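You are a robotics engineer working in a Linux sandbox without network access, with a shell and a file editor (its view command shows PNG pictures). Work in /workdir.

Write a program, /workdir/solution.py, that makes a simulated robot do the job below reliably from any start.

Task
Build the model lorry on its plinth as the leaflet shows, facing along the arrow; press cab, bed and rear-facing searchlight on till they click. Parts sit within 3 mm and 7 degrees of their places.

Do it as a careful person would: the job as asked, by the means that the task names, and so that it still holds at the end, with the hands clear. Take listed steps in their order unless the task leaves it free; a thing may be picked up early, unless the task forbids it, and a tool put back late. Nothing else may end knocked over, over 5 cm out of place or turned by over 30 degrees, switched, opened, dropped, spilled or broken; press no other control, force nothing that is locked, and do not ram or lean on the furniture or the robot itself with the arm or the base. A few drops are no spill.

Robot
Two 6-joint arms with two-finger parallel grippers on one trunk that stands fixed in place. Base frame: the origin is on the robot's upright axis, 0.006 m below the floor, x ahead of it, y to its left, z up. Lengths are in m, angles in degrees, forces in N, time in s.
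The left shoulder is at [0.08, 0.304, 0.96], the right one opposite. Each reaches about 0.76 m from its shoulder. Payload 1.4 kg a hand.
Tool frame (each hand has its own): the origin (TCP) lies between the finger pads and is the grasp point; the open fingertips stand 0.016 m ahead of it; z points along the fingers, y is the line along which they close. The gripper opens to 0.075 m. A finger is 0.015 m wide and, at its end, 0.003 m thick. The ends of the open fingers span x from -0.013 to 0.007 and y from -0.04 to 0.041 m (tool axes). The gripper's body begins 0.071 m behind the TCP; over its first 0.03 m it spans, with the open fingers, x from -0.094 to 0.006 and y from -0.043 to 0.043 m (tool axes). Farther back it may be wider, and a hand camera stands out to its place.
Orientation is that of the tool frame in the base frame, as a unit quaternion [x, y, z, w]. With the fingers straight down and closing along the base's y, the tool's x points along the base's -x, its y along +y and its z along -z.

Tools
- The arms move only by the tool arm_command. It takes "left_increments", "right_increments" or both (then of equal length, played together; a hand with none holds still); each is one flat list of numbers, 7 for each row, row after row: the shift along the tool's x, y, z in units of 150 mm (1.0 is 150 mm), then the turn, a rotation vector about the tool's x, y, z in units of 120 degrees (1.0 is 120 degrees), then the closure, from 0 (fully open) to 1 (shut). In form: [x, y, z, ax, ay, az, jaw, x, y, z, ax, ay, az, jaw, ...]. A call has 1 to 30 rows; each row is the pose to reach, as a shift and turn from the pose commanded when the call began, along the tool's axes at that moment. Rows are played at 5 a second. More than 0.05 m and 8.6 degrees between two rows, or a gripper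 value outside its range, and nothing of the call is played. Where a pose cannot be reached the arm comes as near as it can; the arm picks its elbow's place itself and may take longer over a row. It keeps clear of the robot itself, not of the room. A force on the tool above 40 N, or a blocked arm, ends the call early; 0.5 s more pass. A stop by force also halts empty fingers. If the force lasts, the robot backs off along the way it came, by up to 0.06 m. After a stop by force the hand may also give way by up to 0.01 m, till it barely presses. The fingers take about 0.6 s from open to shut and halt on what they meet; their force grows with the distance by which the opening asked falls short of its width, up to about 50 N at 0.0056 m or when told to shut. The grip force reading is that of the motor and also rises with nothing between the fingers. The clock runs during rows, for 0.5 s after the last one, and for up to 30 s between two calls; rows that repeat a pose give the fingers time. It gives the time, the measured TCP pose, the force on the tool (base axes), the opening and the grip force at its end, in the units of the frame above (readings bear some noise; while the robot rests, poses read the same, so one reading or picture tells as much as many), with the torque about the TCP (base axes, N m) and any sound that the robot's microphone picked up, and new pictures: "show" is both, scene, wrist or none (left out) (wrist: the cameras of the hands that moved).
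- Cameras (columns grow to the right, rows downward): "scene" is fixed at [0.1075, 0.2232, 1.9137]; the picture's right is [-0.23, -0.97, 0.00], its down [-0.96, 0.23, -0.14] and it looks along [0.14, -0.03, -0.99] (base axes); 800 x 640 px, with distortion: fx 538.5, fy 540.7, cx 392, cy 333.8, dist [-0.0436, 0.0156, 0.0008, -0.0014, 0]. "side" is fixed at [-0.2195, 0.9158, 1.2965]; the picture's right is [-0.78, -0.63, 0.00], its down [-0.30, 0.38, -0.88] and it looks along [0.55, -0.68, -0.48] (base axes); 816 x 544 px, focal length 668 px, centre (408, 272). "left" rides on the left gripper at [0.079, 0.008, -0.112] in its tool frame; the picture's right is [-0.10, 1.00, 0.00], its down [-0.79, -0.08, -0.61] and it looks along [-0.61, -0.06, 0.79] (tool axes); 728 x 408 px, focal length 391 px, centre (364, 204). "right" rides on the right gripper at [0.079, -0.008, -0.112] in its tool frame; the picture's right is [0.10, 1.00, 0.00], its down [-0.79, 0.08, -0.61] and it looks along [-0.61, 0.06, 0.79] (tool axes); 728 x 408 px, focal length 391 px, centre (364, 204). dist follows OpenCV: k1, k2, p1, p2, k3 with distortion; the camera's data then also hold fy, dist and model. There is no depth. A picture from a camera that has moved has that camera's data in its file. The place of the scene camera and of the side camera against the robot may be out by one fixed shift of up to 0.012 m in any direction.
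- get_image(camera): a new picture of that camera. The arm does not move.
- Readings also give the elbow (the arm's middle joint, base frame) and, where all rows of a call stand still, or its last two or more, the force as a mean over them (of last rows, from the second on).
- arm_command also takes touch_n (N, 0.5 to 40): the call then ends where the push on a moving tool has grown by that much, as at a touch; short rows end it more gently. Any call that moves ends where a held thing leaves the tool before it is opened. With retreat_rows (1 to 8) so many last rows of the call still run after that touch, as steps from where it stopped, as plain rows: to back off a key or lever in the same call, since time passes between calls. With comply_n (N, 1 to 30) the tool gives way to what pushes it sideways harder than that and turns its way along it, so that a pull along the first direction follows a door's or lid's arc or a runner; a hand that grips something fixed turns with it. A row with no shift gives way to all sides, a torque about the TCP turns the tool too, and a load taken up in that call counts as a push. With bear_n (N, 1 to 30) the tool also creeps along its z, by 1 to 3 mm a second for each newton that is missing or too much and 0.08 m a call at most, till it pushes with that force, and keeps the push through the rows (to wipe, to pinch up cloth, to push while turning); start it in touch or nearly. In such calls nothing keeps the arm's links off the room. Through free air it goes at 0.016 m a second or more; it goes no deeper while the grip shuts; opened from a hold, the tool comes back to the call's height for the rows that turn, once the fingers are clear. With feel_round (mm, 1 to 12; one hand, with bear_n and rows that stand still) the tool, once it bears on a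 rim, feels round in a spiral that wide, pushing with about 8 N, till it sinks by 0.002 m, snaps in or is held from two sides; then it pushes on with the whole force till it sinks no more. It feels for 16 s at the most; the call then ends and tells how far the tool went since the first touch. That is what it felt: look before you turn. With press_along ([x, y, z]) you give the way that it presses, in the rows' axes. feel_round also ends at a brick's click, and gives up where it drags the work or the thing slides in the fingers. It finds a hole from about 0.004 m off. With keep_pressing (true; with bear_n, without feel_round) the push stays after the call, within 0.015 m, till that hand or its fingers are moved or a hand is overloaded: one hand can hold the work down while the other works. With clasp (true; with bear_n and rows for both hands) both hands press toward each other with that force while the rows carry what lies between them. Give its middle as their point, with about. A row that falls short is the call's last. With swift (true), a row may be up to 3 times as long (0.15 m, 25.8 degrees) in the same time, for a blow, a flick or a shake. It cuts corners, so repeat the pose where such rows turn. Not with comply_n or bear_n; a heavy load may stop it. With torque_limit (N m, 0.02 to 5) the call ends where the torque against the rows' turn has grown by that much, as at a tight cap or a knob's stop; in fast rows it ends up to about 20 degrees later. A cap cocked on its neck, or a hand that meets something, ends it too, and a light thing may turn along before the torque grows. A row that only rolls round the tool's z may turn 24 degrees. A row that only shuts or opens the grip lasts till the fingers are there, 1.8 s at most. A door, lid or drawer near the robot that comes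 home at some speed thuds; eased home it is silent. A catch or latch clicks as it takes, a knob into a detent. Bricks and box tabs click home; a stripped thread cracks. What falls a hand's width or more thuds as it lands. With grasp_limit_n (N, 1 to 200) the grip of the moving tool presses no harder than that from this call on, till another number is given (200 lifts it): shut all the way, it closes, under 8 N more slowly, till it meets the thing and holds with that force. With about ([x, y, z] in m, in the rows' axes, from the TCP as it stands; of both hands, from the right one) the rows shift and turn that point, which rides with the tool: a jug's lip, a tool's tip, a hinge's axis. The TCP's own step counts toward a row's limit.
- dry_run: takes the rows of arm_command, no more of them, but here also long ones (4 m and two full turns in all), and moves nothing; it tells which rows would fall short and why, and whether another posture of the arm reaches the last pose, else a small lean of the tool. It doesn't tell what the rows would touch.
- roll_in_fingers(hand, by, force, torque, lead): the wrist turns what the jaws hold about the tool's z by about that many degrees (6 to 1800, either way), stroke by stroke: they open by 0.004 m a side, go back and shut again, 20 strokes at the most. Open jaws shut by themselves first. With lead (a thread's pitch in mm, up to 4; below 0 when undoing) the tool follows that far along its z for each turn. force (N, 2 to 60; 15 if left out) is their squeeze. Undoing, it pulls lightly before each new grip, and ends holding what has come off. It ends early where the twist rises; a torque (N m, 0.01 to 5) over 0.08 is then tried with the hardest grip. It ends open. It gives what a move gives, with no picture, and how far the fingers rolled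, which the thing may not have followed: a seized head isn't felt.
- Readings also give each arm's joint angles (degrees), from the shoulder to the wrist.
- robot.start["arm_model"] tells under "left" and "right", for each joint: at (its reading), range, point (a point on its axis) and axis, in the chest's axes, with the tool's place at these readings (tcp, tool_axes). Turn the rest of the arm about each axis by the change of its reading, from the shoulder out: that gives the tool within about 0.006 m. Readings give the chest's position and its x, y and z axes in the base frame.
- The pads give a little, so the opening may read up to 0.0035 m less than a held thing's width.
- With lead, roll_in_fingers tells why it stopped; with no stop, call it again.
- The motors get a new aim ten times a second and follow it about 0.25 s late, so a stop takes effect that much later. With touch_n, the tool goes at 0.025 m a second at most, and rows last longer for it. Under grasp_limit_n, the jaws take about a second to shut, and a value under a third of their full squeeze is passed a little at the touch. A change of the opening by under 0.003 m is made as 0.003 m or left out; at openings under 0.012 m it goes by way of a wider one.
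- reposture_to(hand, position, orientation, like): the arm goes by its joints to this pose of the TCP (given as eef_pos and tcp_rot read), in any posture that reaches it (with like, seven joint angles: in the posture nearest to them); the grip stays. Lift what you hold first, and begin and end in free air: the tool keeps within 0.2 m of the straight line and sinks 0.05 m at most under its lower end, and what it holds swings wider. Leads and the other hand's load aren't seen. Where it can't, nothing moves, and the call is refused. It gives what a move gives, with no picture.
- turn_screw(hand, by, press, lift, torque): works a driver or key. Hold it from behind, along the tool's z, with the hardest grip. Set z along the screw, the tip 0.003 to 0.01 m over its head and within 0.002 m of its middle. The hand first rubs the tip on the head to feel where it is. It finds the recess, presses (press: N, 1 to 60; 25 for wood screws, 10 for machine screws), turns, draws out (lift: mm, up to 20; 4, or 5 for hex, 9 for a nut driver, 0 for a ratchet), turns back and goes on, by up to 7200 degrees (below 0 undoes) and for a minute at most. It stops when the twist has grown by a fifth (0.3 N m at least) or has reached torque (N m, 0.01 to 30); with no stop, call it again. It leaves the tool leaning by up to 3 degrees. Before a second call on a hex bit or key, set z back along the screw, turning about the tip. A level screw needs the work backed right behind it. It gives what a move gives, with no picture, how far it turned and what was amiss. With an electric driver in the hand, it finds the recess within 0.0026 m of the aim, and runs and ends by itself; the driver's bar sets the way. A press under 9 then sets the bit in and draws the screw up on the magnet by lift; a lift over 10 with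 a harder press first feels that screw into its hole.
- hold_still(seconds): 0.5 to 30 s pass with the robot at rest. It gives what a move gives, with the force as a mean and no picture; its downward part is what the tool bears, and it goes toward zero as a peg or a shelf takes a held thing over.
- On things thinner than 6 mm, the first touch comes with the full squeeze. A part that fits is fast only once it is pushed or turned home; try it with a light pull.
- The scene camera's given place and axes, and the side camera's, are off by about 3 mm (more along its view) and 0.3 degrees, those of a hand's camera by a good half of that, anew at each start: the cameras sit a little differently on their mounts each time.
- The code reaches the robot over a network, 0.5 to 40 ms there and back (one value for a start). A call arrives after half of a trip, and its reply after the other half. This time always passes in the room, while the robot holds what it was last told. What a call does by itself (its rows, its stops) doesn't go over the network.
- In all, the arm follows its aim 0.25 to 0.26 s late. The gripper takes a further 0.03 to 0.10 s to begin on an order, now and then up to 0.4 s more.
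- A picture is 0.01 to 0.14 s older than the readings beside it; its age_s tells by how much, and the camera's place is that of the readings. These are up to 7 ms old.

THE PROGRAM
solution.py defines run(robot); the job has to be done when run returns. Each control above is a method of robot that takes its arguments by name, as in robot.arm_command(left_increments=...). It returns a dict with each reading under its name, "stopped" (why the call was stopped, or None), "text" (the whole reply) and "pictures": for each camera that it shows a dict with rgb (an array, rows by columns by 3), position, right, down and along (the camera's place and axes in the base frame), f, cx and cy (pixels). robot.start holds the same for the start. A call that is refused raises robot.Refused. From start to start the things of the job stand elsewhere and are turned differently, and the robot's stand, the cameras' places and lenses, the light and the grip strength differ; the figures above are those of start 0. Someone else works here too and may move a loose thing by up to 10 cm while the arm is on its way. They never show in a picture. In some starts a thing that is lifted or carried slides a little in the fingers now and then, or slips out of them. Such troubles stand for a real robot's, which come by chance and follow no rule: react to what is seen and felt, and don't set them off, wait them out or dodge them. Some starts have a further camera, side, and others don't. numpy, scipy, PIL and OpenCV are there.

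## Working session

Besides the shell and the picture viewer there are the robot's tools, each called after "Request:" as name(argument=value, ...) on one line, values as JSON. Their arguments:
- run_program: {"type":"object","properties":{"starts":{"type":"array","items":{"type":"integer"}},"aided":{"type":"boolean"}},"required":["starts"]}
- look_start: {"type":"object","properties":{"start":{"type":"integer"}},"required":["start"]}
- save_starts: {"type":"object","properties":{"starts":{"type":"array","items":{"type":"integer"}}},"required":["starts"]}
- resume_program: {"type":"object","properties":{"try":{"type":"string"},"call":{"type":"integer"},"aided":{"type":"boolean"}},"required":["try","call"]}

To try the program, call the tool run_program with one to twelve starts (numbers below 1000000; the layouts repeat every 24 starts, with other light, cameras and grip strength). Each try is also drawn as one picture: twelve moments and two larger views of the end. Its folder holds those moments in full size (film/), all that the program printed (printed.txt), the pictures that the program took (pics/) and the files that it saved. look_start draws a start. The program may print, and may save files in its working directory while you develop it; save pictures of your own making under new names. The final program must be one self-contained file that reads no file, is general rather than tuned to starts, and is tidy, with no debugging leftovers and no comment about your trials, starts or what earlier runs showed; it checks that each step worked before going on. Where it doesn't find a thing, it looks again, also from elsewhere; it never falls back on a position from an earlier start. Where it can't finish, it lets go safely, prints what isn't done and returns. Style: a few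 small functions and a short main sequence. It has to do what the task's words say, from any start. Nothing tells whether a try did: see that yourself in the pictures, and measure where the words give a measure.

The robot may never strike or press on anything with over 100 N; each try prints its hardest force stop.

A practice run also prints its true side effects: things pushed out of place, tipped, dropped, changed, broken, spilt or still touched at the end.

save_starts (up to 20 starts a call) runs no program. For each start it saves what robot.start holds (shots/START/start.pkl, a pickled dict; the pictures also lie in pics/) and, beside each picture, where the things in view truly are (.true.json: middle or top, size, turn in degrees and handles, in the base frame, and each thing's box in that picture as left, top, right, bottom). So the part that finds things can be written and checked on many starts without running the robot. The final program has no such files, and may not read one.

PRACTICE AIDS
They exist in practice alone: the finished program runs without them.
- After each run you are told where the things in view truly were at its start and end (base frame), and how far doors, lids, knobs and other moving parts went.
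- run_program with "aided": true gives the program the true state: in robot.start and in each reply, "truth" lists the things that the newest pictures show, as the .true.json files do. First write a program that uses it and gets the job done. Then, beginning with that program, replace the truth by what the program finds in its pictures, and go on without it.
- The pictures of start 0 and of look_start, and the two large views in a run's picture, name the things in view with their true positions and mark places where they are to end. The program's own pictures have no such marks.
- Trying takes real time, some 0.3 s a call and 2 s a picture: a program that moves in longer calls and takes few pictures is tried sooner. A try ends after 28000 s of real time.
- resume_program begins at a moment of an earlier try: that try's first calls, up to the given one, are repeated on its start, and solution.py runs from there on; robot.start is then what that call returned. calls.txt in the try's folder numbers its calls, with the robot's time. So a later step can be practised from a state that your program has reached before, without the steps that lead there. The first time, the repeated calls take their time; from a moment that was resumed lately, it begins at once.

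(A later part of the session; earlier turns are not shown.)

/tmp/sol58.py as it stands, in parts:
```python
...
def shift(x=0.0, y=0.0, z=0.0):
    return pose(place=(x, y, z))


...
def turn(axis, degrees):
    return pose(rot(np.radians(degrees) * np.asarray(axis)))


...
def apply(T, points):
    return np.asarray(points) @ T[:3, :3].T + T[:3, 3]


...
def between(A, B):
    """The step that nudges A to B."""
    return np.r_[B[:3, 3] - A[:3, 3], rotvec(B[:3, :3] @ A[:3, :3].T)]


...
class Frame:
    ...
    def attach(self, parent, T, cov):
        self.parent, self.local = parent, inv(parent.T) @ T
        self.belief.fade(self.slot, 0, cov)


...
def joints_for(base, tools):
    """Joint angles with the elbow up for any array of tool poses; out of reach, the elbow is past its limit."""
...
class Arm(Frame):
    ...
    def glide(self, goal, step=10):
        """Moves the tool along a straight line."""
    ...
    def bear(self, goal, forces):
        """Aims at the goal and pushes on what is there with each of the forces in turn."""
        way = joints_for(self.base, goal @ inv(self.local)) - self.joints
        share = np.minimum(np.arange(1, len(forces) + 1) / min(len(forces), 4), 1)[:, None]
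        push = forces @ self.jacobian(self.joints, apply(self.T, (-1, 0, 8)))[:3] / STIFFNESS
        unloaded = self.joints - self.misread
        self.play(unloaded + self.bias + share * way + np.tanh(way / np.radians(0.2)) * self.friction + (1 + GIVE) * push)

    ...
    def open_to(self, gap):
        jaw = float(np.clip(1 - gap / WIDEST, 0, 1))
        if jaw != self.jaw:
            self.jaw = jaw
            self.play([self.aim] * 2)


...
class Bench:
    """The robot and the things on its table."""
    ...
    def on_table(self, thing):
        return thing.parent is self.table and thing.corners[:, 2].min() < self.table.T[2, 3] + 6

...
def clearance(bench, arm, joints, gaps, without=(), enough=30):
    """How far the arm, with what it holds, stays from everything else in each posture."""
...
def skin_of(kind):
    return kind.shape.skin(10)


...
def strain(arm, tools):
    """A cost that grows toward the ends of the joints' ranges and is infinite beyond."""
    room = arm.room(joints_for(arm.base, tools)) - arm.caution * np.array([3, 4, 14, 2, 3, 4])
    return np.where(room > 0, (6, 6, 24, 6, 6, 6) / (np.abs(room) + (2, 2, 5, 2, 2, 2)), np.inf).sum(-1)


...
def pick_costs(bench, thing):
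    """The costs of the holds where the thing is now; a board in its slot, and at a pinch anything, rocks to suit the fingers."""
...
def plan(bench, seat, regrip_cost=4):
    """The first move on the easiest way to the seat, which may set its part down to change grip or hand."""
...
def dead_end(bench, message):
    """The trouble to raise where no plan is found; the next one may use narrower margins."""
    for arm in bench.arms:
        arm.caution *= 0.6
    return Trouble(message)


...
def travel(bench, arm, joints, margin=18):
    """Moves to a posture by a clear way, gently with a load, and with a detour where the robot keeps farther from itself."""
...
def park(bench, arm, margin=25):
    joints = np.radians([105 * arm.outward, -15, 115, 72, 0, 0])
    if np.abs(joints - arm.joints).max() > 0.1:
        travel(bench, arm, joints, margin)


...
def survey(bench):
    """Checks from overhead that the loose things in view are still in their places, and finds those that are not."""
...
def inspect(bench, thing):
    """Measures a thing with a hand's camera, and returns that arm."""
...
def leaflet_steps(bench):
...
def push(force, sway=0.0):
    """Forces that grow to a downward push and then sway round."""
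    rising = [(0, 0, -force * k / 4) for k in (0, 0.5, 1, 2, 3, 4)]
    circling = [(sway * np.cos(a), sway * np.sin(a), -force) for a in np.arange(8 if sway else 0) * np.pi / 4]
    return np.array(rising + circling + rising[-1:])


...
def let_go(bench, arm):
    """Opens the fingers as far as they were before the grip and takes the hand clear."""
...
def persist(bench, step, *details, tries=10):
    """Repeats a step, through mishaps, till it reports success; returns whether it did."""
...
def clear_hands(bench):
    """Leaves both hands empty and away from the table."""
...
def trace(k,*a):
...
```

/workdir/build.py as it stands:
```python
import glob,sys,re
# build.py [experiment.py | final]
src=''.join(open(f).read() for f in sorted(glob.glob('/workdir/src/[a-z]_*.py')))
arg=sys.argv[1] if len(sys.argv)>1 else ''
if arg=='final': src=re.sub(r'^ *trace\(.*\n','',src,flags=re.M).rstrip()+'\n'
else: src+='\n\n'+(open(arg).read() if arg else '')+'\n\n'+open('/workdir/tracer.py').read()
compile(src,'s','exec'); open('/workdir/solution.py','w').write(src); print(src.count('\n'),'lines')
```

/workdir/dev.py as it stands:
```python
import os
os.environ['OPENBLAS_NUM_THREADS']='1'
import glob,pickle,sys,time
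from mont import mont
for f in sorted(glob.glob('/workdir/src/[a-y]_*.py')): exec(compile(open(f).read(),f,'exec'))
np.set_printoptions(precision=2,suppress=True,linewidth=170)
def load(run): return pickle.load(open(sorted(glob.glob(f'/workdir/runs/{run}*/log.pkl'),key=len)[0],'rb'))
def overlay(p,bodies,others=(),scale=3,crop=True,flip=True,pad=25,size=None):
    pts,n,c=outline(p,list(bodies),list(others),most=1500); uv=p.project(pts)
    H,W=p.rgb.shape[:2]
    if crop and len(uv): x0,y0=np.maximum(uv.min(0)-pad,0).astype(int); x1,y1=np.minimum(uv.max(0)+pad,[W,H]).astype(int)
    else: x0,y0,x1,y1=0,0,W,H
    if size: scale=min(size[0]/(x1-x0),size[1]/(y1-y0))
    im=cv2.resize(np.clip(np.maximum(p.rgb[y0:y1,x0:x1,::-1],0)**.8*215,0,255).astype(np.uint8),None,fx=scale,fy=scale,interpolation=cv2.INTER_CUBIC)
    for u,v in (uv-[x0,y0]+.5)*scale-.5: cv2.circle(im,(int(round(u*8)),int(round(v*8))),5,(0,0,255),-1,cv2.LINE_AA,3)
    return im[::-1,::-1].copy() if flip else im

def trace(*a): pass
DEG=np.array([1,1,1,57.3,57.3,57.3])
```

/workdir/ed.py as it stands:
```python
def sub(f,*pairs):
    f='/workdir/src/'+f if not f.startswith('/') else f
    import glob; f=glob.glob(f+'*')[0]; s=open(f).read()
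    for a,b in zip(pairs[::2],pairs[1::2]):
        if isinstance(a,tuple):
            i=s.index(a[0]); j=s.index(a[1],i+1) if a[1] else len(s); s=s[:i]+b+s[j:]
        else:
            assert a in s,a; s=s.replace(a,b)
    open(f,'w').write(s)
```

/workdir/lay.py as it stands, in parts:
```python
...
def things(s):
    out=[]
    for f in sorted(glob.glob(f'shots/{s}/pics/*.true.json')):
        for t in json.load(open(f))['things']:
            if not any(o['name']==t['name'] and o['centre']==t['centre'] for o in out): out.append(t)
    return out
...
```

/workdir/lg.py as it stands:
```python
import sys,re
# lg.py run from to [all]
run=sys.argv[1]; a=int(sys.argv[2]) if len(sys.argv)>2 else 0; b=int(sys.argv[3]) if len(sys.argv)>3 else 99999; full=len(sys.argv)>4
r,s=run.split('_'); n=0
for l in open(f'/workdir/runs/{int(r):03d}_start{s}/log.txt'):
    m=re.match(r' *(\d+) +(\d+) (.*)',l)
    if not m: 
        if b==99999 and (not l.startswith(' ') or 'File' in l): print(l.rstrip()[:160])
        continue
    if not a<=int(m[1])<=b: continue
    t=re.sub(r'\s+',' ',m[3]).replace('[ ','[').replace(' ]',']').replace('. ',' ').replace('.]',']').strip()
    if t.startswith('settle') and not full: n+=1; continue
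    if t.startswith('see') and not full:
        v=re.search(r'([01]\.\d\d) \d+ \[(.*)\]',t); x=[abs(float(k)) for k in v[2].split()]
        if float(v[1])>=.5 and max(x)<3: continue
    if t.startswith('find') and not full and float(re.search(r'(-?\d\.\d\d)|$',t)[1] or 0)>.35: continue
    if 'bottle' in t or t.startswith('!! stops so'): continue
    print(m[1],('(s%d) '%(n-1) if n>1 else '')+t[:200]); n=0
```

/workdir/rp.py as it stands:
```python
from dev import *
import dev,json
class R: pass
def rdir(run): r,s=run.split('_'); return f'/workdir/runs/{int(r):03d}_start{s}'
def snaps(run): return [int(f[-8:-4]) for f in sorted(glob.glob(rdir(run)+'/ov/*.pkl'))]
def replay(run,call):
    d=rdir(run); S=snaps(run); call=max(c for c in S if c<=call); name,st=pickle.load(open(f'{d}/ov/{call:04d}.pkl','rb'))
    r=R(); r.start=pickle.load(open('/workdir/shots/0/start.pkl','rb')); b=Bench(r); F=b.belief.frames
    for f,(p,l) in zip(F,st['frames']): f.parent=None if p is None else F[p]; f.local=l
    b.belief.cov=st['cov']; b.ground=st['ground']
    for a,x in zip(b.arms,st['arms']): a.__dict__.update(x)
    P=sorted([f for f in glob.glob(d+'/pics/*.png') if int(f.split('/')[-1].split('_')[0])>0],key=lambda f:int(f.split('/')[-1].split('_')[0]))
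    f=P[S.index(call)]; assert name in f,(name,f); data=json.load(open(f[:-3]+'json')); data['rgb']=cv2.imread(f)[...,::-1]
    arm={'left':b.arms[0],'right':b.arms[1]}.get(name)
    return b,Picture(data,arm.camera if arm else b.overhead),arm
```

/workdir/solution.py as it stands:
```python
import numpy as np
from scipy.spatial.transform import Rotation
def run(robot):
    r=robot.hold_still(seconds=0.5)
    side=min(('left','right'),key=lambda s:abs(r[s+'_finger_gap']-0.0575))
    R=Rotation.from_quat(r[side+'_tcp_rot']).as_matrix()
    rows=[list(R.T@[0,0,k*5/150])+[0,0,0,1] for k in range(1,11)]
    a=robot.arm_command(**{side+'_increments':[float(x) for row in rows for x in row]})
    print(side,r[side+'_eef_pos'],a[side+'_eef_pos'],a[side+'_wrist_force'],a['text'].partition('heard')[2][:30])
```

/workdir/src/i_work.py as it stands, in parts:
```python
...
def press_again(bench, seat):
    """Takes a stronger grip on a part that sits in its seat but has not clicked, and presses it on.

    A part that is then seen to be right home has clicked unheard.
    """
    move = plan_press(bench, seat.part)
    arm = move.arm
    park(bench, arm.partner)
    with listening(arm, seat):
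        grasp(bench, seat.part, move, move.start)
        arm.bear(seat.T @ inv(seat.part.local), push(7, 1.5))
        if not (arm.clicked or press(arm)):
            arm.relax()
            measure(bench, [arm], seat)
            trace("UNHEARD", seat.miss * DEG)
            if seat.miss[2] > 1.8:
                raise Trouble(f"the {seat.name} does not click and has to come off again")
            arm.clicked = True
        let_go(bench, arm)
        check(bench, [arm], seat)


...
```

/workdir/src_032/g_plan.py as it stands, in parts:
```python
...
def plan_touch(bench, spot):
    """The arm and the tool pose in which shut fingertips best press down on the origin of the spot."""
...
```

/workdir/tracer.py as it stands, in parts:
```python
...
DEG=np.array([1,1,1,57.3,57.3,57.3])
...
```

```bash
cd /workdir && sed -i 's/if seat.miss\[2\] > 1.8:/if seat.miss[2] > 2.2:/' src/i_work.py && python3 build.py; cat stand.py | head -30; cat src/b_parts.py
```

```text
2384 lines
from lay import things
import numpy as np,glob,re
def P(s): return {x['name']:(np.array(x['centre'])*1000,x['yaw']) for x in things(s) if x['name'] not in('wheel axle','side board')}
S=sorted(int(d.split('/')[1]) for d in glob.glob('shots/*')); V=[]
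for L in range(24):
    a=P(L); o={}
    for s in S:
        if s%24==L:
            b=P(s); k=[n for n in a if n in b]; d=np.mean([b[n][0]-a[n][0] for n in k],0)[:2]
            key=next((q for q in o if np.abs(d-q).max()<3),tuple(d.round().astype(int).tolist())); o.setdefault(key,[]).append(s)
    print(L,*['%d,%d:%dx(%d)'%(*k,len(v),v[0]) for k,v in o.items()]); V+=[v[0] for v in o.values()]
print(len(V),*V); open('variants.txt','w').write(' '.join(map(str,V)))
# ---------------------------------------------------------------- the things

TABLE = np.array([0.92, 0.92, 0.92])
GREEN, WOOD, BLACK, IRON = (0.42, 0.56, 0.35), (1.08, 0.9, 0.68), (0.24, 0.24, 0.24), (0.33, 0.33, 0.32)
FELT, BROWN, OAK, GREY = (0.76, 0.72, 0.65), (0.6, 0.4, 0.33), (0.82, 0.6, 0.4), (0.68, 0.72, 0.72)
WHITE, CREAM, BRASS, GLASS = (1.2, 1.2, 1.2), (1.15, 1.13, 0.98), (0.98, 0.82, 0.48), (0.95, 1.08, 1.2)
RED, BLUE, SHADE = (0.9, 0.3, 0.28), (0.33, 0.52, 1.0), (0.15, 0.25, 0.12)
AXLES = (78, -38, -86)
PLINTH_TOP = 12.5
WIDEST = 75.0
HALF_TURN = (SAME, turn(Z, 180))
SLOTS = [shift(0, y, 22) for y in (-36, 0, 36)]
LEAFLET_INK = """12232222222232122320 11111211122111221012 10021101221002110012 25675133711787103711
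                 14311244423645214565 11112221122211134443 21113210131101221123 11411117111342111511
                 11466236543762153421 22464355555554255531 21132311131133111111 12541113112799268772
                 26651136415975269782 46672355521211111111"""


class Kind:
    """A shape, the ways it can lie or lean on something, the poses that look the same, and the ways to grip it."""

    def __init__(self, name, solids, ups=(Z,), twins=(SAME,), grips=()):
        self.name, self.shape, self.twins = name, Shape(solids), np.array(twins)
        self.rests = [self.resting(np.array(up) / norm(up)) for up in ups]
        self.tilts = [self.resting((turn(Z, 137.5 * k) @ turn(X, np.degrees(np.arccos(1 - (k + 0.5) / 40))))[:3, 2]) for k in range(80)]
        self.grips = grips

    def resting(self, up):
        axis = np.cross(up, Z) if abs(up[2]) < 1 else X
        T = turn(axis / norm(axis), np.degrees(np.arccos(up[2])))
        x, y, _ = apply(T, self.shape.hull.centre)
        return shift(-x, -y, -apply(T, self.shape.hull.points)[:, 2].min()) @ T


class Grip:
    def __init__(self, tool, width, cost, ease=13):
        self.tool, self.width, self.cost, self.opening = tool, width, cost, min(width + ease, WIDEST)


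def pinches(point, axis, width, depth, cost=0.0, leans=np.arange(-180, 180, 7.5)):
    """Grips that close along the axis, with the fingertips `depth` beyond the point."""
    inward = X if axis[2] else -Z
    square = pose(np.c_[np.cross(axis, inward), axis, inward])
    return [Grip(shift(*point) @ turn(axis, lean) @ square @ side @ shift(1, 0, depth - 16), width, cost)
            for lean in leans for side in HALF_TURN]


def plinth():
    solids = [rounded(both(139.7), both(67.7), (-PLINTH_TOP, -0.2), 3.9, BROWN), box(both(134), both(62), (-0.2, 0), FELT),
              box((-5, 24.8), both(4.1, 44), (0, 0.1), WHITE), prism([(24.8, 33.8), (24.8, 54.2), (45.2, 44)], (0, 0.1), WHITE)]
    for x, s in itertools.product(AXLES, (1, -1)):
        solids += [box(both(16.7, x), (s * 50.1, s * 53.9), (0, 3.1), WOOD)]
        solids += [box((x + k * 12.9, x + k * 16.7), (s * 35.1, s * 50.1), (0, 3.1), WOOD) for k in (1, -1)]
    return Kind("plinth", solids)


def axle():
    solids = [lathe([(5.9, -27), (5.9, 27)], BLACK, turn(X, 90))]
    for T in (turn(X, 90), turn(X, -90)):
        solids += [lathe([(9.4, 27), (9.4, 35.2)], BLACK, T), lathe([(18.5, 35.2), (21, 37.7), (21, 46.4), (18.5, 49)], BLACK, T)]
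    twins = [side @ turn(Y, a) for side in HALF_TURN for a in range(0, 360, 10)]
    grips = pinches((0, 0, 0), X, 12, 12, leans=range(-50, 51, 10)) + pinches((0, 0, 0), X, 12, 4.5, 4, range(-40, 41, 20))
    grips += pinches((0, 42.1, 0), X, 42, 4, 7, (-60, -45, -30, 0, 30, 45, 60))
    by_wheel = [Grip(grip.tool, grip.width, 3, 26) for grip in pinches((0, 42.1, 15.5), Y, 13.8, 2.8, leans=(-30, 0, 30))]
    return Kind("axle", solids, (Z, Y), twins, grips[::2] + by_wheel)


def chassis():
    solids = [rounded((-111.8, 118.4), both(25.05), (-13.6, 0), 1.65, IRON), box((118.4, 124), both(39.8), (-11.6, -5.3), IRON)]
    solids += [tenon(both(long, x), both(wide), (0, 8.1), 1.45, WOOD)
               for x, long, wide in ((-58, 30.1, 8.05), (28.3, 8.05, 14.05), (75.9, 12.05, 7.05), (107.4, 2.55, 11.05))]
    wing = [(12.3, -8.1), (48.4, -8), (61.3, 3.9), (78.45, 9), (96.7, 4.8), (106.3, -6.1)]
    for s in (1, -1):
        solids += [Solid([(x, s * y, z - d) for x, z in ends for y in (25, 50) for d in (0, 1.75)], GREEN)
                   for ends in zip(wing, wing[1:])]
        solids += [box((x + k * 6.9, x + k * 13.1), (s * 15.2, s * 25.2), (-25, -13.6), BLACK) for x in AXLES for k in (1, -1)]
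    grips = pinches((-2, 0, -6.3), Y, 50, 7) + pinches((3, 0, -5.5), Y, 50, 4, 1) + pinches((28.35, 0, 4), X, 16, 1.5, 5)
    return Kind("chassis", solids, (Z, -Z), grips=grips)


def bonnet():
    solids = [rounded(both(23.5), both(19.95), (0, 35.7), 5.2, GREEN), box(both(22), both(0.8), (35.7, 36.1), IRON),
              box(both(12.2), both(7.2), (-0.1, 0), SHADE)]
    solids += [box(both(0.8, 5 * k), (s * 19.95, s * 20.15), (11.4, 25.6), BLACK) for k in range(-3, 4) for s in (1, -1)]
    grips = pinches((0, 0, 23), Y, 40, 7) + pinches((0, 0, 23), X, 47, 7) + pinches((0, 0, 17.9), Z, 36, 8, 1)
    grips += pinches((0, 0, 27), Y, 40, 3, 2, range(-52, 53, 4)) + pinches((0, 0, 27), X, 47, 3, 2, range(-52, 53, 4))
    return Kind("bonnet", solids, (Z, X, Y, -Z), HALF_TURN, grips)


def radiator():
    solids = [rounded(both(7.1), both(21.1), (0, 40.3), 3.3, GREEN), lathe([(2.6, 40.3), (2.6, 42.8)], BRASS, facets=12),
              box((7.1, 7.4), both(15), (5.3, 33.8), (0.5, 0.5, 0.5))]
    for T in (shift(0, y, 25.8) @ turn(Y, 90) for y in both(26)):
        solids += [lathe([(5.1, 1.3), (5.1, 9.8)], BLACK, T, 12), lathe([(4.9, 9.8), (4.9, 10.3)], CREAM, T, 12)]
    grips = pinches((-1, 0, 35.5), Y, 42.2, 3.5) + pinches((5, 0, 25.8), Y, 62.2, 9, 1) + pinches((0, 0, 26), X, 14.8, 8)
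    grips += pinches((-4, 0, 31), Y, 42.2, 1.5, 2) + pinches((5.5, 0, 25.8), Y, 62.2, 4, 2.5)
    grips += [grip for y in both(27.2) for grip in pinches((5.6, y, 22), X, 9, 0, 9)]
    return Kind("radiator", solids, (Z, X, (-1, 0, 0.15), -Z), grips=grips)


def cab():
    solids = [rounded(both(23), both(29), (0, 62.2), 3.1, GREEN), rounded((-24.1, 27), both(29.5), (61.2, 66), 2.2, IRON),
              box(both(8.2), both(14.2), (-0.1, 0), SHADE)]
    for s in (1, -1):
        solids += [box((-10.2, 16.7), (s * 29, s * 29.2), (37.9, 57.3), GLASS), box((23, 23.2), (s * 1.5, s * 24.2), (40, 57), GLASS)]
        solids += [prism([(0, 10.5), (-2.9, 0), (2.9, 0)], both(0.2), RED, shift(3, s * 29, 20) @ turn(X, 90) @ turn(Z, a))
                   for a in range(0, 360, 72)]
    grips = pinches((0, 0, 36), Y, 59, 10) + pinches((-8, 0, 44), Y, 59, 7, 1) + pinches((1.5, 0, 56), X, 51.2, 8, 2)
    grips += pinches((-13, 0, 33), Z, 66.2, 7, 3)
    return Kind("cab", solids, ((-1, 0, 0.07), Z, X, Y, -Y, -Z), grips=grips)


def bed():
    solids = [box(both(59.5), both(47.15), (11.5, 16.1), WOOD), box((54.1, 59.6), both(46.95), (16.1, 50), GREEN),
              box(both(52.5), both(23.3), (0, 11.5), BLACK), box(both(11.85, 23.65), both(11.85), (16.1, 32), GREEN),
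              tenon(both(5, 23.65), both(5), (32, 40.4), 1.4, WOOD), lathe([(4, 16.1), (4, 32.5), (2.8, 34.5)], WOOD, shift(-18.55), 12)]
    posts = [(x, y) for x in ((46.05, 54.1), (-48.4, -40.5)) for y in ((34.45, 37.15), (43.4, 47.05))]
    posts += [((-59.5, -48.4), (34.3, 47.05)), ((-59.5, -57.15), (26.5, 34.3)), ((-50.85, -48.4), (26.5, 34.3))]
    solids += [box(x, s * np.array(y), (16.1, 32.15), BLACK) for x, y in posts for s in (1, -1)]
    grips = pinches((23.5, 0, 27), Y, 24, 7) + pinches((23.5, 0, 27), X, 24, 7) + pinches((0, 0, 5), Y, 47, 3, 2)
    grips += [grip for y in both(33) for grip in pinches((56.85, y, 43), X, 5.5, 4, 15)]
    return Kind("bed", solids, (Z, (0.16, 0, -1), -X, Y, -Y), grips=grips)


def spare():
    solids = [lathe([(20.2, -5), (20.8, -4.4), (20.8, 4.4), (20.2, 5)], BLACK), lathe([(12.1, -5.1), (12.1, 5.1)], GREEN),
              lathe([(6, -6.9), (6, 6.9)], GREEN, facets=12), lathe([(4.6, -7), (4.6, 7)], (0.1, 0.14, 0.08), facets=12)]
    twins = [turn(Z, a) @ turn(X, b) for a in range(0, 360, 12) for b in (0, 180)]
    grips = pinches((0, 0, 0), Y, 42, 3, 0, range(-60, 61, 10)) + pinches((0, 0, 2), Y, 42, 1, 2, range(-60, 61, 4))
    return Kind("spare wheel", solids, (Z, X), twins, grips[::2])


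def board(name, length):
    grips = pinches((0, 0, 6), Y, 5, 6, leans=range(-60, 61, 10))[::2] + pinches((length / 2 - 12, 0, 0), Z, 28, 1, 1)
    grips += pinches((length / 2 - 12, 0, 0), Z, 28, -0.7, 2, [s * lean for s in (1, -1) for lean in (66, 74, 106, 114)])
    grips += pinches((0, 0, 9), X, length, 4, 3, range(-60, 61, 10))[::2] if length < WIDEST else []
    half = tenon(both(length / 2), both(2.5), (0, 14), 1.5, GREEN).points
    return Kind(name, [Solid([*half, *-half], GREEN)], (Y, Z), [*HALF_TURN, turn(X, 180), turn(Y, 180)], grips)


def searchlight():
    drum = shift(0, 0, 38.3) @ turn(Y, -50.5)
    solids = [rounded(both(12.05), both(12.05), (0, 12.3), 1.8, GREY), box(both(4.7), both(21), (12.3, 15.5), GREY),
              lathe([(16.6, -8.7), (16.6, 13.3)], GREY, drum), lathe([(17.15, 12.8), (17.15, 13.8)], BRASS, drum),
              lathe([(15.15, 13.3), (15.15, 13.85)], CREAM, drum), box(both(5.1), both(5.1), (-0.1, 0), IRON)]
    solids += [box(both(4.7), (s * 18, s * 21), (15.5, 43.2), GREY) for s in (1, -1)]
    grips = pinches((0, 0, 29), Y, 42, 10) + pinches((0, 0, 6), X, 24, 4, 2) + pinches((0, 0, 36), Y, 42, 1.5, 5)
    ups = (-1, 0, 0.13), Z, (1, 0, 0.29), (1, 0, -0.82), *[(x, s, 0.15) for x in (0, 1.1) for s in (1, -1)]
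    return Kind("searchlight", solids, ups, grips=grips)


def block():
    ribs = [box(both(30), (y + s * 3.45, y + s * 10.8), (8, 17.3), OAK) for y in (-36, 0, 36) for s in (1, -1)]
    grips = pinches((0, 0, 11), X, 60, 6)
    for y in both(45.5):
        grips += pinches((0, y, 8.5), X, 60, 2.5, 1) + pinches((0, y, 8.5), X, 60, 1.5, 8, (-49, -45, -41, 41, 45, 49))
    return Kind("slotted block", [box(both(30), both(50), (0, 8), OAK)] + ribs, grips=grips)


def rocked(degrees, pivot=-8):
    """How a board moves as it leans in a slot."""
    return shift(0, 0, pivot) @ turn(X, degrees) @ shift(0, 0, -pivot)


def bottle():
    return Kind("paint bottle", [lathe([(28, 0), (28, 100), (15, 120)], BLUE), lathe([(28.2, 25), (28.2, 80)], (1, 1.05, 1.2)),
                                 lathe([(16, 120), (16, 142)], WHITE)])


LEAFLET = Kind("leaflet", [box((0, 300), both(210), (-3, 0), WHITE)], ((0.885, 0, 0.466),))
SIDE_BOARD, TAIL_BOARD = board("side board", 100), board("tail board", 67)
```

```bash
cd /workdir && cat lay.py | head -12; cat variants.txt; cat > far.py <<'E'
import sys,glob,json,numpy as np
from lay import things
for s in map(int,sys.argv[1:]):
    T=things(s); o=[]
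    for x in T:
        c=np.array(x['centre'])*1000; d=min(np.hypot(c[0]-60,c[1]-y) for y in (300,-300))
        if d>620 and x['name']!='leaflet': o.append((round(d),x['name'],c[:2].round().astype(int).tolist(),x['yaw']))
    print(s,s%24,sorted(o)[::-1])
E
python3 far.py 92 4004 167 54 174 4014 5028
```

```text
import json,glob,pickle,numpy as np
def things(s):
    out=[]
    for f in sorted(glob.glob(f'shots/{s}/pics/*.true.json')):
        for t in json.load(open(f))['things']:
            if not any(o['name']==t['name'] and o['centre']==t['centre'] for o in out): out.append(t)
    return out
if __name__=='__main__':
  names=['lorry chassis','model radiator','lorry bonnet','spare wheel','lorry cab','lorry bed','searchlight','slotted block','leaflet']
  print(names)
  for s in range(24):
    T=things(s)
0 1 73 169 2 98 3 27 4 5 77 173 6 54 7 55 79 175 8 104 9 10 82 1018 11 59 1067 12 156 13 109 133 14 1046 15 159 16 40 17 18 19 20 92 116 21 45 69 22 118 23 16792 20 [(757, 'wheel axle', [813, 223], 149.0), (701, 'wheel axle', [739, 124], -7.0)]
4004 20 [(757, 'wheel axle', [813, 223], 149.0), (701, 'wheel axle', [739, 124], -7.0)]
167 23 [(731, 'model radiator', [730, -592], 106.0), (719, 'tail board', [778, -328], -79.0), (683, 'side board', [742, -335], -79.0), (648, 'side board', [707, -342], -79.0)]
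54 6 [(913, 'wheel axle', [973, 303], -20.0), (795, 'wheel axle', [838, 135], 137.0), (688, 'wheel axle', [737, 177], 148.0)]
174 6 [(913, 'wheel axle', [973, 303], -20.0), (795, 'wheel axle', [838, 135], 137.0), (688, 'wheel axle', [737, 177], 148.0)]
4014 6 [(913, 'wheel axle', [973, 303], -20.0), (795, 'wheel axle', [838, 135], 137.0), (688, 'wheel axle', [737, 177], 148.0)]
5028 12 [(678, 'lorry bonnet', [738, -313], 96.0)]
```

```bash
cd /workdir && cat > /tmp/x.py <<'E'
import cv2,numpy as np
ims=[cv2.resize(cv2.imread(f'shots/{s}/pics/000_scene.png'),None,fx=.8,fy=.8) for s in (92,167)]
cv2.imwrite('/tmp/v.png',np.hstack(ims))
from lay import things
for s in (92,167): print(s,[(t['name'][-6:],[round(1000*c) for c in t['centre'][:2]]) for t in things(s)])
E
python3 - < /tmp/x.py
```

```text
92 [('l axle', [739, 124]), ('l axle', [576, 77]), ('l axle', [813, 223]), ('hassis', [669, 367]), ('diator', [283, -428]), ('bonnet', [220, -298]), (' wheel', [430, -186]), (' board', [447, -302]), (' board', [465, -334]), (' board', [482, -365]), ('ry cab', [456, -63]), ('ry bed', [347, -252]), ('hlight', [526, -237]), (' block', [465, -334])]
167 [('l axle', [609, 463]), ('l axle', [632, 191]), ('l axle', [511, 2]), ('hassis', [442, 278]), ('diator', [730, -592]), ('bonnet', [636, -295]), (' wheel', [426, -105]), (' board', [707, -342]), (' board', [742, -335]), (' board', [778, -328]), ('ry cab', [508, -404]), ('ry bed', [505, -229]), ('hlight', [632, -401])]
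```

View /tmp/v.png

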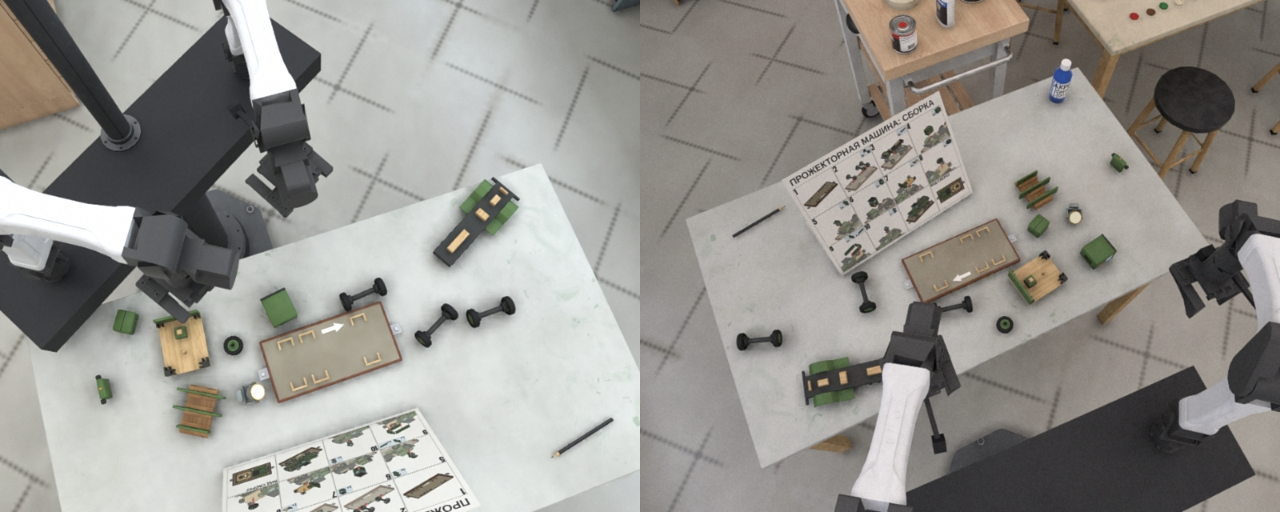

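```bash
cd /workdir && cp -r src src_058 && grep -n "def cast" -A22 src/*.py | cut -d- -f3- | head -30; grep -n "def skin" -A16 src/a_geo.py; cat exp_drop.py | head -40
```

```text
src/a_geo.py:179:def cast(bodies, eye, rays):
    """Distance, shaded colour and body number of what each unit ray meets among (shape, pose) bodies."""
    depth, which = np.full(len(rays), np.inf), np.full(len(rays), -1)
    colour = np.tile(TABLE, (len(rays), 1))

    def towards(solid, origin, dirs):
        gap = solid.centre - origin
        reach = gap @ gap - solid.radius ** 2
        return np.nonzero(dirs @ gap > (np.sqrt(reach) if reach > 0 else -np.inf))[0]

    for number, (shape, T) in enumerate(bodies):
        origin, dirs = apply(inv(T), eye), rays @ T[:3, :3]
        near = towards(shape.hull, origin, dirs)
        dirs = dirs[near].astype(np.float32)
        for solid in shape.solids if len(near) else ():
            some = towards(solid, origin, dirs)
            height = (solid.planes[:, :3] @ origin + solid.planes[:, 3]).astype(np.float32)
            front = height > 0
            if not len(some) or not front.any():
                continue
            scaled = (solid.planes[:, :3] / -np.where(height == 0, -1e-6, height)[:, None]).astype(np.float32)
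            nearness = scaled[front] @ dirs[some].T
            enter, leave = nearness.min(0), (scaled[~front] @ dirs[some].T).max(0)
134:    def skin(self, spacing):
135-        """Points that cover the surface."""
136-        points = []
137-        for solid in self.solids:
138-            for a, b, c in solid.points[ConvexHull(solid.points).simplices]:
139-                n = int(max(norm(b - a), norm(c - a), norm(c - b)) / spacing) + 1
140-                points += [a + ((b - a) * i + (c - a) * k) / n for i in range(n + 1) for k in range(n + 1 - i)]
141-        points = np.array(points)
142-        points, kept = points[np.argsort(-norm(points - self.hull.centre, axis=1))], []
143-        while len(points):
144-            kept.append(points[0])
145-            points = points[norm(points - points[0], axis=1) > 0.8 * spacing]
146-        return np.array(kept)
147-
148-
149-def box(x, y, z, colour, T=SAME):
150-    return Solid(apply(T, list(itertools.product(x, y, z))), colour)
import random as _random
class DROP: names=None; armed=None; rnd=None
_insert=insert
def insert(bench,arm,seat,end):
    if DROP.names is None:
        DROP.rnd=_random.Random(int(bench.overhead.local[0,3]*10)); T=bench.things
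        DROP.names=DROP.rnd.sample([t for t in T[3:-4] if t is not bench.block],3)+DROP.rnd.sample(T[-4:],2)
        _w('WILL DROP',[t.name for t in DROP.names])
    if seat.part in DROP.names: DROP.names.remove(seat.part); DROP.armed=arm
    return _insert(bench,arm,seat,end)
_play=Arm.play
def _p(self,aims):
    if DROP.armed is not self: return _play(self,aims)
    DROP.armed=None
    n=len(aims); k=int(n*DROP.rnd.uniform(.15,.8))
    if n<12: return _play(self,aims)
    k=max(k,5); _play(self,aims[:k-3]); rows=[self.aim,*aims[k-3:k+2]]
    tools = link_poses(self.base, np.array(rows))[-1]
    steps = [np.r_[T[:3, 3] / 150, np.degrees(rotvec(T)) / 120, self.jaw if i<2 else max(0,1-(self.gap+12)/75)] for i,T in enumerate(inv(tools[0]) @ tools[1:])]
    reply=self.robot.arm_command(**{self.side+'_increments':np.ravel(steps).tolist()}); self.aim=self.reading(reply) if reply['stopped'] else rows[-1]; self.note(reply)
    _w('DROPPED at row',k,'of',n)
    self.jaw=0.5; self.open_to(75); self.open_to(0)
    raise Trouble('the held thing left the tool')
Arm.play=_p
```

```bash
cd /workdir && cat > /tmp/x.py <<'E'
from ed import sub
sub('g_','def cheapest_chain','''def plan_touch(bench, arm, part):
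    """The tool pose, leaning far outward, that lays the shut fingertips on top of a part, as near its middle as they reach."""
    out = np.degrees(np.arctan2(*(part.centre - arm.base)[1::-1]))
    leans = np.array([turn(Z, out + yaw) @ turn(Y, 90 + down) @ turn(Z, roll) @ shift(0, 0, -14) for yaw, down, roll
                      in itertools.product((-10, 0, 10), range(12, 52, 3), range(-90, 91, 30))])
    points = apply(part.T, skin_of(part.kind))
    points = points[points[:, 2] > points[:, 2].max() - 4]
    tools = np.concatenate([shift(*point + 6 * Z) @ leans for point in points])
    costs = strain(arm, tools) + np.repeat(norm((points - part.centre)[:, :2], axis=1), len(leans)) / 5
    some = np.isfinite(costs)
    joints = joints_for(arm.base, tools[some])
    room = clearance(bench, arm, joints, 0, [part], 20)
    costs[some] += np.where((room > 4) & (clearance(bench, arm, joints, 0, enough=2) > 0), 30 / np.maximum(room, 4), np.inf)
    trace("TOUCH", part.name, costs.min(), np.degrees(joints_for(arm.base, tools[costs.argmin()])))
    if not np.isfinite(costs).any():
        raise dead_end(bench, f"the {part.name} is out of reach")
    return tools[costs.argmin()]


def cheapest_chain''')
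E
python3 - < /tmp/x.py; python3 build.py
cat > /tmp/x.py <<'E'
from rp import *
import time
b,p,arm=replay('58_5028',250); arm=b.arms[1]
t=b['bonnet']; t0=time.time()
T=plan_touch(b,arm,t); print(time.time()-t0, apply(T,(0,0,14))-t.centre, np.degrees(joints_for(arm.base,T)), arm.room(joints_for(arm.base,T[None])))
T0=t.T; t.parent=None
for n in ['bonnet','radiator','axle','spare wheel','cab','searchlight','bed','chassis']:
    t=b[n]; old=t.parent,t.local; o=[]
    for yaw in (0,40,90):
        g=r=0
        for d in range(660,860,15):
            t.parent=b.table; t.local=inv(b.table.T)@shift(60+d*np.cos(-.25),-300+d*np.sin(-.25),b.table.T[2,3])@turn(Z,yaw)@t.kind.rests[0]
            for a in b.arms:a.caution=.36
            if (g==d-15 or d==660) and np.isfinite(pick_costs(b,t)[0]).any(): g=d
            for a in b.arms:a.caution=1
            try: plan_touch(b,arm,t); r=d
            except Exception as e: break
        o.append((g,r))
    t.parent,t.local=(None,old[1]) if n=='bonnet' else old; print('R',n,o)
E
time python3 - < /tmp/x.py 2>&1 | grep -v TOUCH | tail -20
```

```text
2403 lines
0.8103654384613037 [-1.03  4.19 24.14] [ -0.5   66.41  61.9   -1.93  -7.71 -35.64] [[146.79  51.59  47.9   81.74  78.41  80.72]]
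R bonnet [(705, 780), (690, 795), (705, 780)]
R radiator [(735, 780), (690, 780), (735, 780)]
R axle [(750, 780), (750, 810), (735, 810)]
R spare wheel [(705, 765), (705, 765), (705, 765)]
R cab [(720, 780), (720, 795), (720, 795)]
R searchlight [(705, 765), (675, 765), (0, 780)]
R bed [(690, 720), (690, 765), (780, 825)]
R chassis [(720, 855), (675, 825), (0, 825)]
real	2m24.544s
user	2m22.548s
sys	0m1.583s
```

```bash
cd /workdir && cat > /tmp/x.py <<'E'
from ed import sub
sub('i_',('def bring(','    if not move.final or'),'''def beyond_grip(bench, part):
    """Whether a part lies so far out that even with narrow margins no hand can take it."""
    far = all(norm((part.centre - arm.base)[:2]) > 650 and arm.caution < 0.4 for arm in bench.arms)
    return far and bench.on_table(part) and not np.isfinite(pick_costs(bench, part)[0]).any()


def draw_nearer(bench, part):
    """Lays the fingertips lightly on a part and slides it toward the nearer arm."""
    arm = min(bench.arms, key=lambda arm: norm(arm.base - part.centre))
    arm.caution = arm.partner.caution = 1
    tool, inward = plan_touch(bench, arm, part), (arm.base - part.centre) * (1, 1, 0)
    park(bench, arm.partner)
    arm.opening = 0
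    arm.open_to(0)
    travel(bench, arm, joints_for(arm.base, shift(0, 0, 20) @ tool))
    arm.glide(tool, 4)
    part.astray = True
    try:
        for length in range(0, 81, 20):
            arm.bear(shift(*length * inward / norm(inward) - 6 * Z) @ tool, push(3)[-4:] if length else push(3))
    finally:
        part.attach(bench.table, shift(*between(tool, arm.T)[:2]) @ part.T, PLACE_DOUBT)
    trace("DRAWN", between(tool, arm.T) * DEG)
    let_go(bench, arm)


def bring(bench, seat):
    """Moves the part into its seat, or to where it can be gripped better."""
    if beyond_grip(bench, seat.part):
        return draw_nearer(bench, seat.part)
    move = plan(bench, seat)
''',
'push(3)[-4:] if length else push(3)','np.full((5, 1), 3) * -Z')
E
python3 - < /tmp/x.py
cat > exp_far.py <<'E'
def run(robot):
    bench = Bench(robot)
    persist(bench, get_ready, tries=3)
    seats = leaflet_steps(bench)
    seat=max([s for s in seats if 'board' not in s.name],key=lambda s:min(norm((s.part.centre-a.base)[:2]) for a in bench.arms))
    def step(bench):
        survey(bench); inspect(bench,seat.part)
        trace('DIST',seat.name,min(norm((seat.part.centre-a.base)[:2]) for a in bench.arms), pick_costs(bench,seat.part)[0].min())
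        if np.isfinite(pick_costs(bench,seat.part)[0]).any(): return True
        draw_nearer(bench,seat.part)
    persist(bench,step,tries=4)
    clear_hands(bench)
E
python3 build.py exp_far.py
```

```text
2443 lines
```

Request:
run_program(starts=[5028,92,167])

```text
start 5028: the program ran to its end; ended at 204 s after 122 calls; force stops 0; side effects: none; picture: runs/062_start5028/film.png
truly, at the start (base frame, m): wheel axle middle [0.538, 0.208, 0.757], turned -167.0 degrees; wheel axle middle [0.55, 0.337, 0.757], turned -37.0 degrees; wheel axle middle [0.426, 0.373, 0.757], turned 85.0 degrees; lorry chassis middle [0.355, 0.078, 0.754], turned -99.0 degrees; model radiator middle [0.297, -0.525, 0.756], turned 84.0 degrees; lorry bonnet middle [0.738, -0.313, 0.754], turned 96.0 degrees; spare wheel middle [0.615, 0.069, 0.743], turned -104.0 degrees; side board middle [0.589, -0.285, 0.758], turned -108.0 degrees; side board middle [0.623, -0.296, 0.758], turned -108.0 degrees; tail board middle [0.658, -0.307, 0.758], turned -108.0 degrees; lorry cab middle [0.492, -0.472, 0.76], turned -40.0 degrees; lorry bed middle [0.308, -0.304, 0.761], turned 100.0 degrees; searchlight middle [0.514, -0.337, 0.754], turned -90.0 degrees
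truly, at the end (base frame, m): wheel axle middle [0.538, 0.208, 0.757], turned -167.0 degrees; wheel axle middle [0.55, 0.337, 0.757], turned -37.0 degrees; wheel axle middle [0.426, 0.373, 0.757], turned 85.0 degrees; lorry chassis middle [0.355, 0.078, 0.754], turned -99.0 degrees; model radiator middle [0.297, -0.525, 0.756], turned 84.0 degrees; lorry bonnet middle [0.738, -0.313, 0.754], turned 96.0 degrees; spare wheel middle [0.615, 0.069, 0.743], turned -104.0 degrees; side board middle [0.541, -0.278, 0.758], turned -111.0 degrees; side board middle [0.575, -0.292, 0.758], turned -112.0 degrees; tail board middle [0.606, -0.305, 0.758], turned -112.0 degrees; lorry cab middle [0.492, -0.472, 0.76], turned -40.0 degrees; lorry bed middle [0.308, -0.304, 0.761], turned 100.0 degrees; searchlight middle [0.501, -0.337, 0.755], turned -163.0 degrees

start 92: the program ran to its end; ended at 165 s after 84 calls; force stops 0; side effects: none; picture: runs/062_start92/film.png
truly, at the start (base frame, m): wheel axle middle [0.739, 0.124, 0.767], turned -7.0 degrees; wheel axle middle [0.576, 0.077, 0.767], turned -27.0 degrees; wheel axle middle [0.813, 0.223, 0.767], turned 149.0 degrees; lorry chassis middle [0.669, 0.367, 0.764], turned -94.0 degrees; model radiator middle [0.283, -0.428, 0.766], turned 57.0 degrees; lorry bonnet middle [0.22, -0.298, 0.764], turned 119.0 degrees; spare wheel middle [0.43, -0.186, 0.753], turned -48.0 degrees; side board middle [0.447, -0.302, 0.768], turned -151.0 degrees; side board middle [0.465, -0.334, 0.768], turned -151.0 degrees; tail board middle [0.482, -0.365, 0.768], turned -151.0 degrees; lorry cab middle [0.456, -0.063, 0.77], turned -24.0 degrees; lorry bed middle [0.347, -0.252, 0.771], turned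 -36.0 degrees; searchlight middle [0.526, -0.237, 0.764], turned -128.0 degrees; slotted block middle [0.465, -0.334, 0.755], turned -151.0 degrees
truly, at the end (base frame, m): wheel axle middle [0.739, 0.124, 0.767], turned -7.0 degrees; wheel axle middle [0.576, 0.077, 0.767], turned -27.0 degrees; wheel axle middle [0.813, 0.223, 0.767], turned 149.0 degrees; lorry chassis middle [0.669, 0.367, 0.764], turned -94.0 degrees; model radiator middle [0.283, -0.428, 0.766], turned 57.0 degrees; lorry bonnet middle [0.22, -0.298, 0.764], turned 119.0 degrees; spare wheel middle [0.43, -0.186, 0.753], turned -48.0 degrees; side board middle [0.447, -0.302, 0.768], turned -151.0 degrees; side board middle [0.465, -0.334, 0.768], turned -151.0 degrees; tail board middle [0.482, -0.365, 0.768], turned -151.0 degrees; lorry cab middle [0.456, -0.063, 0.77], turned -24.0 degrees; lorry bed middle [0.347, -0.252, 0.771], turned -36.0 degrees; searchlight middle [0.526, -0.237, 0.764], turned -128.0 degrees

start 167: the program ran to its end; ended at 310 s after 212 calls; force stops 0; side effects: none; picture: runs/062_start167/film.png
truly, at the start (base frame, m): wheel axle middle [0.609, 0.463, 0.769], turned 164.0 degrees; wheel axle middle [0.632, 0.191, 0.769], turned 86.0 degrees; wheel axle middle [0.511, 0.002, 0.769], turned -9.0 degrees; lorry chassis middle [0.442, 0.278, 0.765], turned -98.0 degrees; model radiator middle [0.73, -0.592, 0.768], turned 106.0 degrees; lorry bonnet middle [0.636, -0.295, 0.766], turned -64.0 degrees; spare wheel middle [0.426, -0.105, 0.755], turned -125.0 degrees; side board middle [0.707, -0.342, 0.77], turned -79.0 degrees; side board middle [0.742, -0.335, 0.77], turned -79.0 degrees; tail board middle [0.778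, -0.328, 0.77], turned -79.0 degrees; lorry cab middle [0.508, -0.404, 0.771], turned 101.0 degrees; lorry bed middle [0.505, -0.229, 0.773], turned -79.0 degrees; searchlight middle [0.632, -0.401, 0.765], turned -26.0 degrees
truly, at the end (base frame, m): wheel axle middle [0.609, 0.463, 0.769], turned 164.0 degrees; wheel axle middle [0.632, 0.191, 0.769], turned 86.0 degrees; wheel axle middle [0.511, 0.002, 0.769], turned -9.0 degrees; lorry chassis middle [0.442, 0.278, 0.765], turned -98.0 degrees; model radiator middle [0.658, -0.51, 0.768], turned -29.0 degrees; lorry bonnet middle [0.636, -0.295, 0.766], turned -64.0 degrees; spare wheel middle [0.426, -0.105, 0.755], turned -125.0 degrees; side board middle [0.707, -0.342, 0.77], turned -79.0 degrees; side board middle [0.742, -0.335, 0.77], turned -79.0 degrees; tail board middle [0.778, -0.328, 0.77], turned -79.0 degrees; lorry cab middle [0.508, -0.404, 0.771], turned 101.0 degrees; lorry bed middle [0.505, -0.229, 0.773], turned -79.0 degrees; searchlight middle [0.632, -0.401, 0.765], turned -26.0 degrees
```

```bash
cd /workdir && for s in 5028 92 167; do echo == $s; python3 lg.py 62_$s 40 | cut -c1-150 | head -32; done
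```

```text
== 5028
41 DIST bonnet 677.18 inf
41 TOUCH bonnet 3.33 [-1 65.4 66.9 -8.9 -8.1 -35.3]
50 DRAWN [-91.5 0.9 -22.3 0 2.9 -0.1]
60 DIST bonnet 676.31 10.06
69 END cpu 27
== 92
42 DIST axle 754.42 27.6
49 END cpu 22
== 167
40 DIST radiator 730.15 inf
40 TOUCH radiator 3.3 [-23.5 75.9 58.5 -26.2 -8.9 -62.9]
48 DRAWN [-87.1 38.9 -38.8 2.5 5.5 -0]
56 gone radiator -0.18
56 find s radiator 0.14 0.11 0.09 [504.9 -375.4 749.8] [-0 0 1]
60 DIST radiator 694.62 inf
60 TOUCH radiator 4.15 [-26.4 72.9 61.9 -11.7 -4 87.4]
68 DRAWN [-77.9 32.9 -16.1 0.8 1.8 -0.1]
76 gone radiator -0.18
76 find s radiator 0.33 0.23 0.23 [704.3 -571.4 756.4] [1 0 0]
80 DIST radiator 688.61 inf
80 TOUCH radiator 4.06 [-26.7 71.4 65 -13.3 -4 87.4]
88 DRAWN [-78.8 33.9 -16.4 0.7 1.7 0.1]
95 gone radiator -0.16
95 find s radiator 0.29 0.20 0.19 [676.3 -567 756.6] [1 -0 0]
99 DIST radiator 665.71 inf
99 TOUCH radiator 3.86 [-21.1 64.7 74.1 -15.5 -7.4 -64.8]
107 DRAWN [-80 30.8 -14.7 0.5 1.5 -0.1]
116 END cpu 33
```

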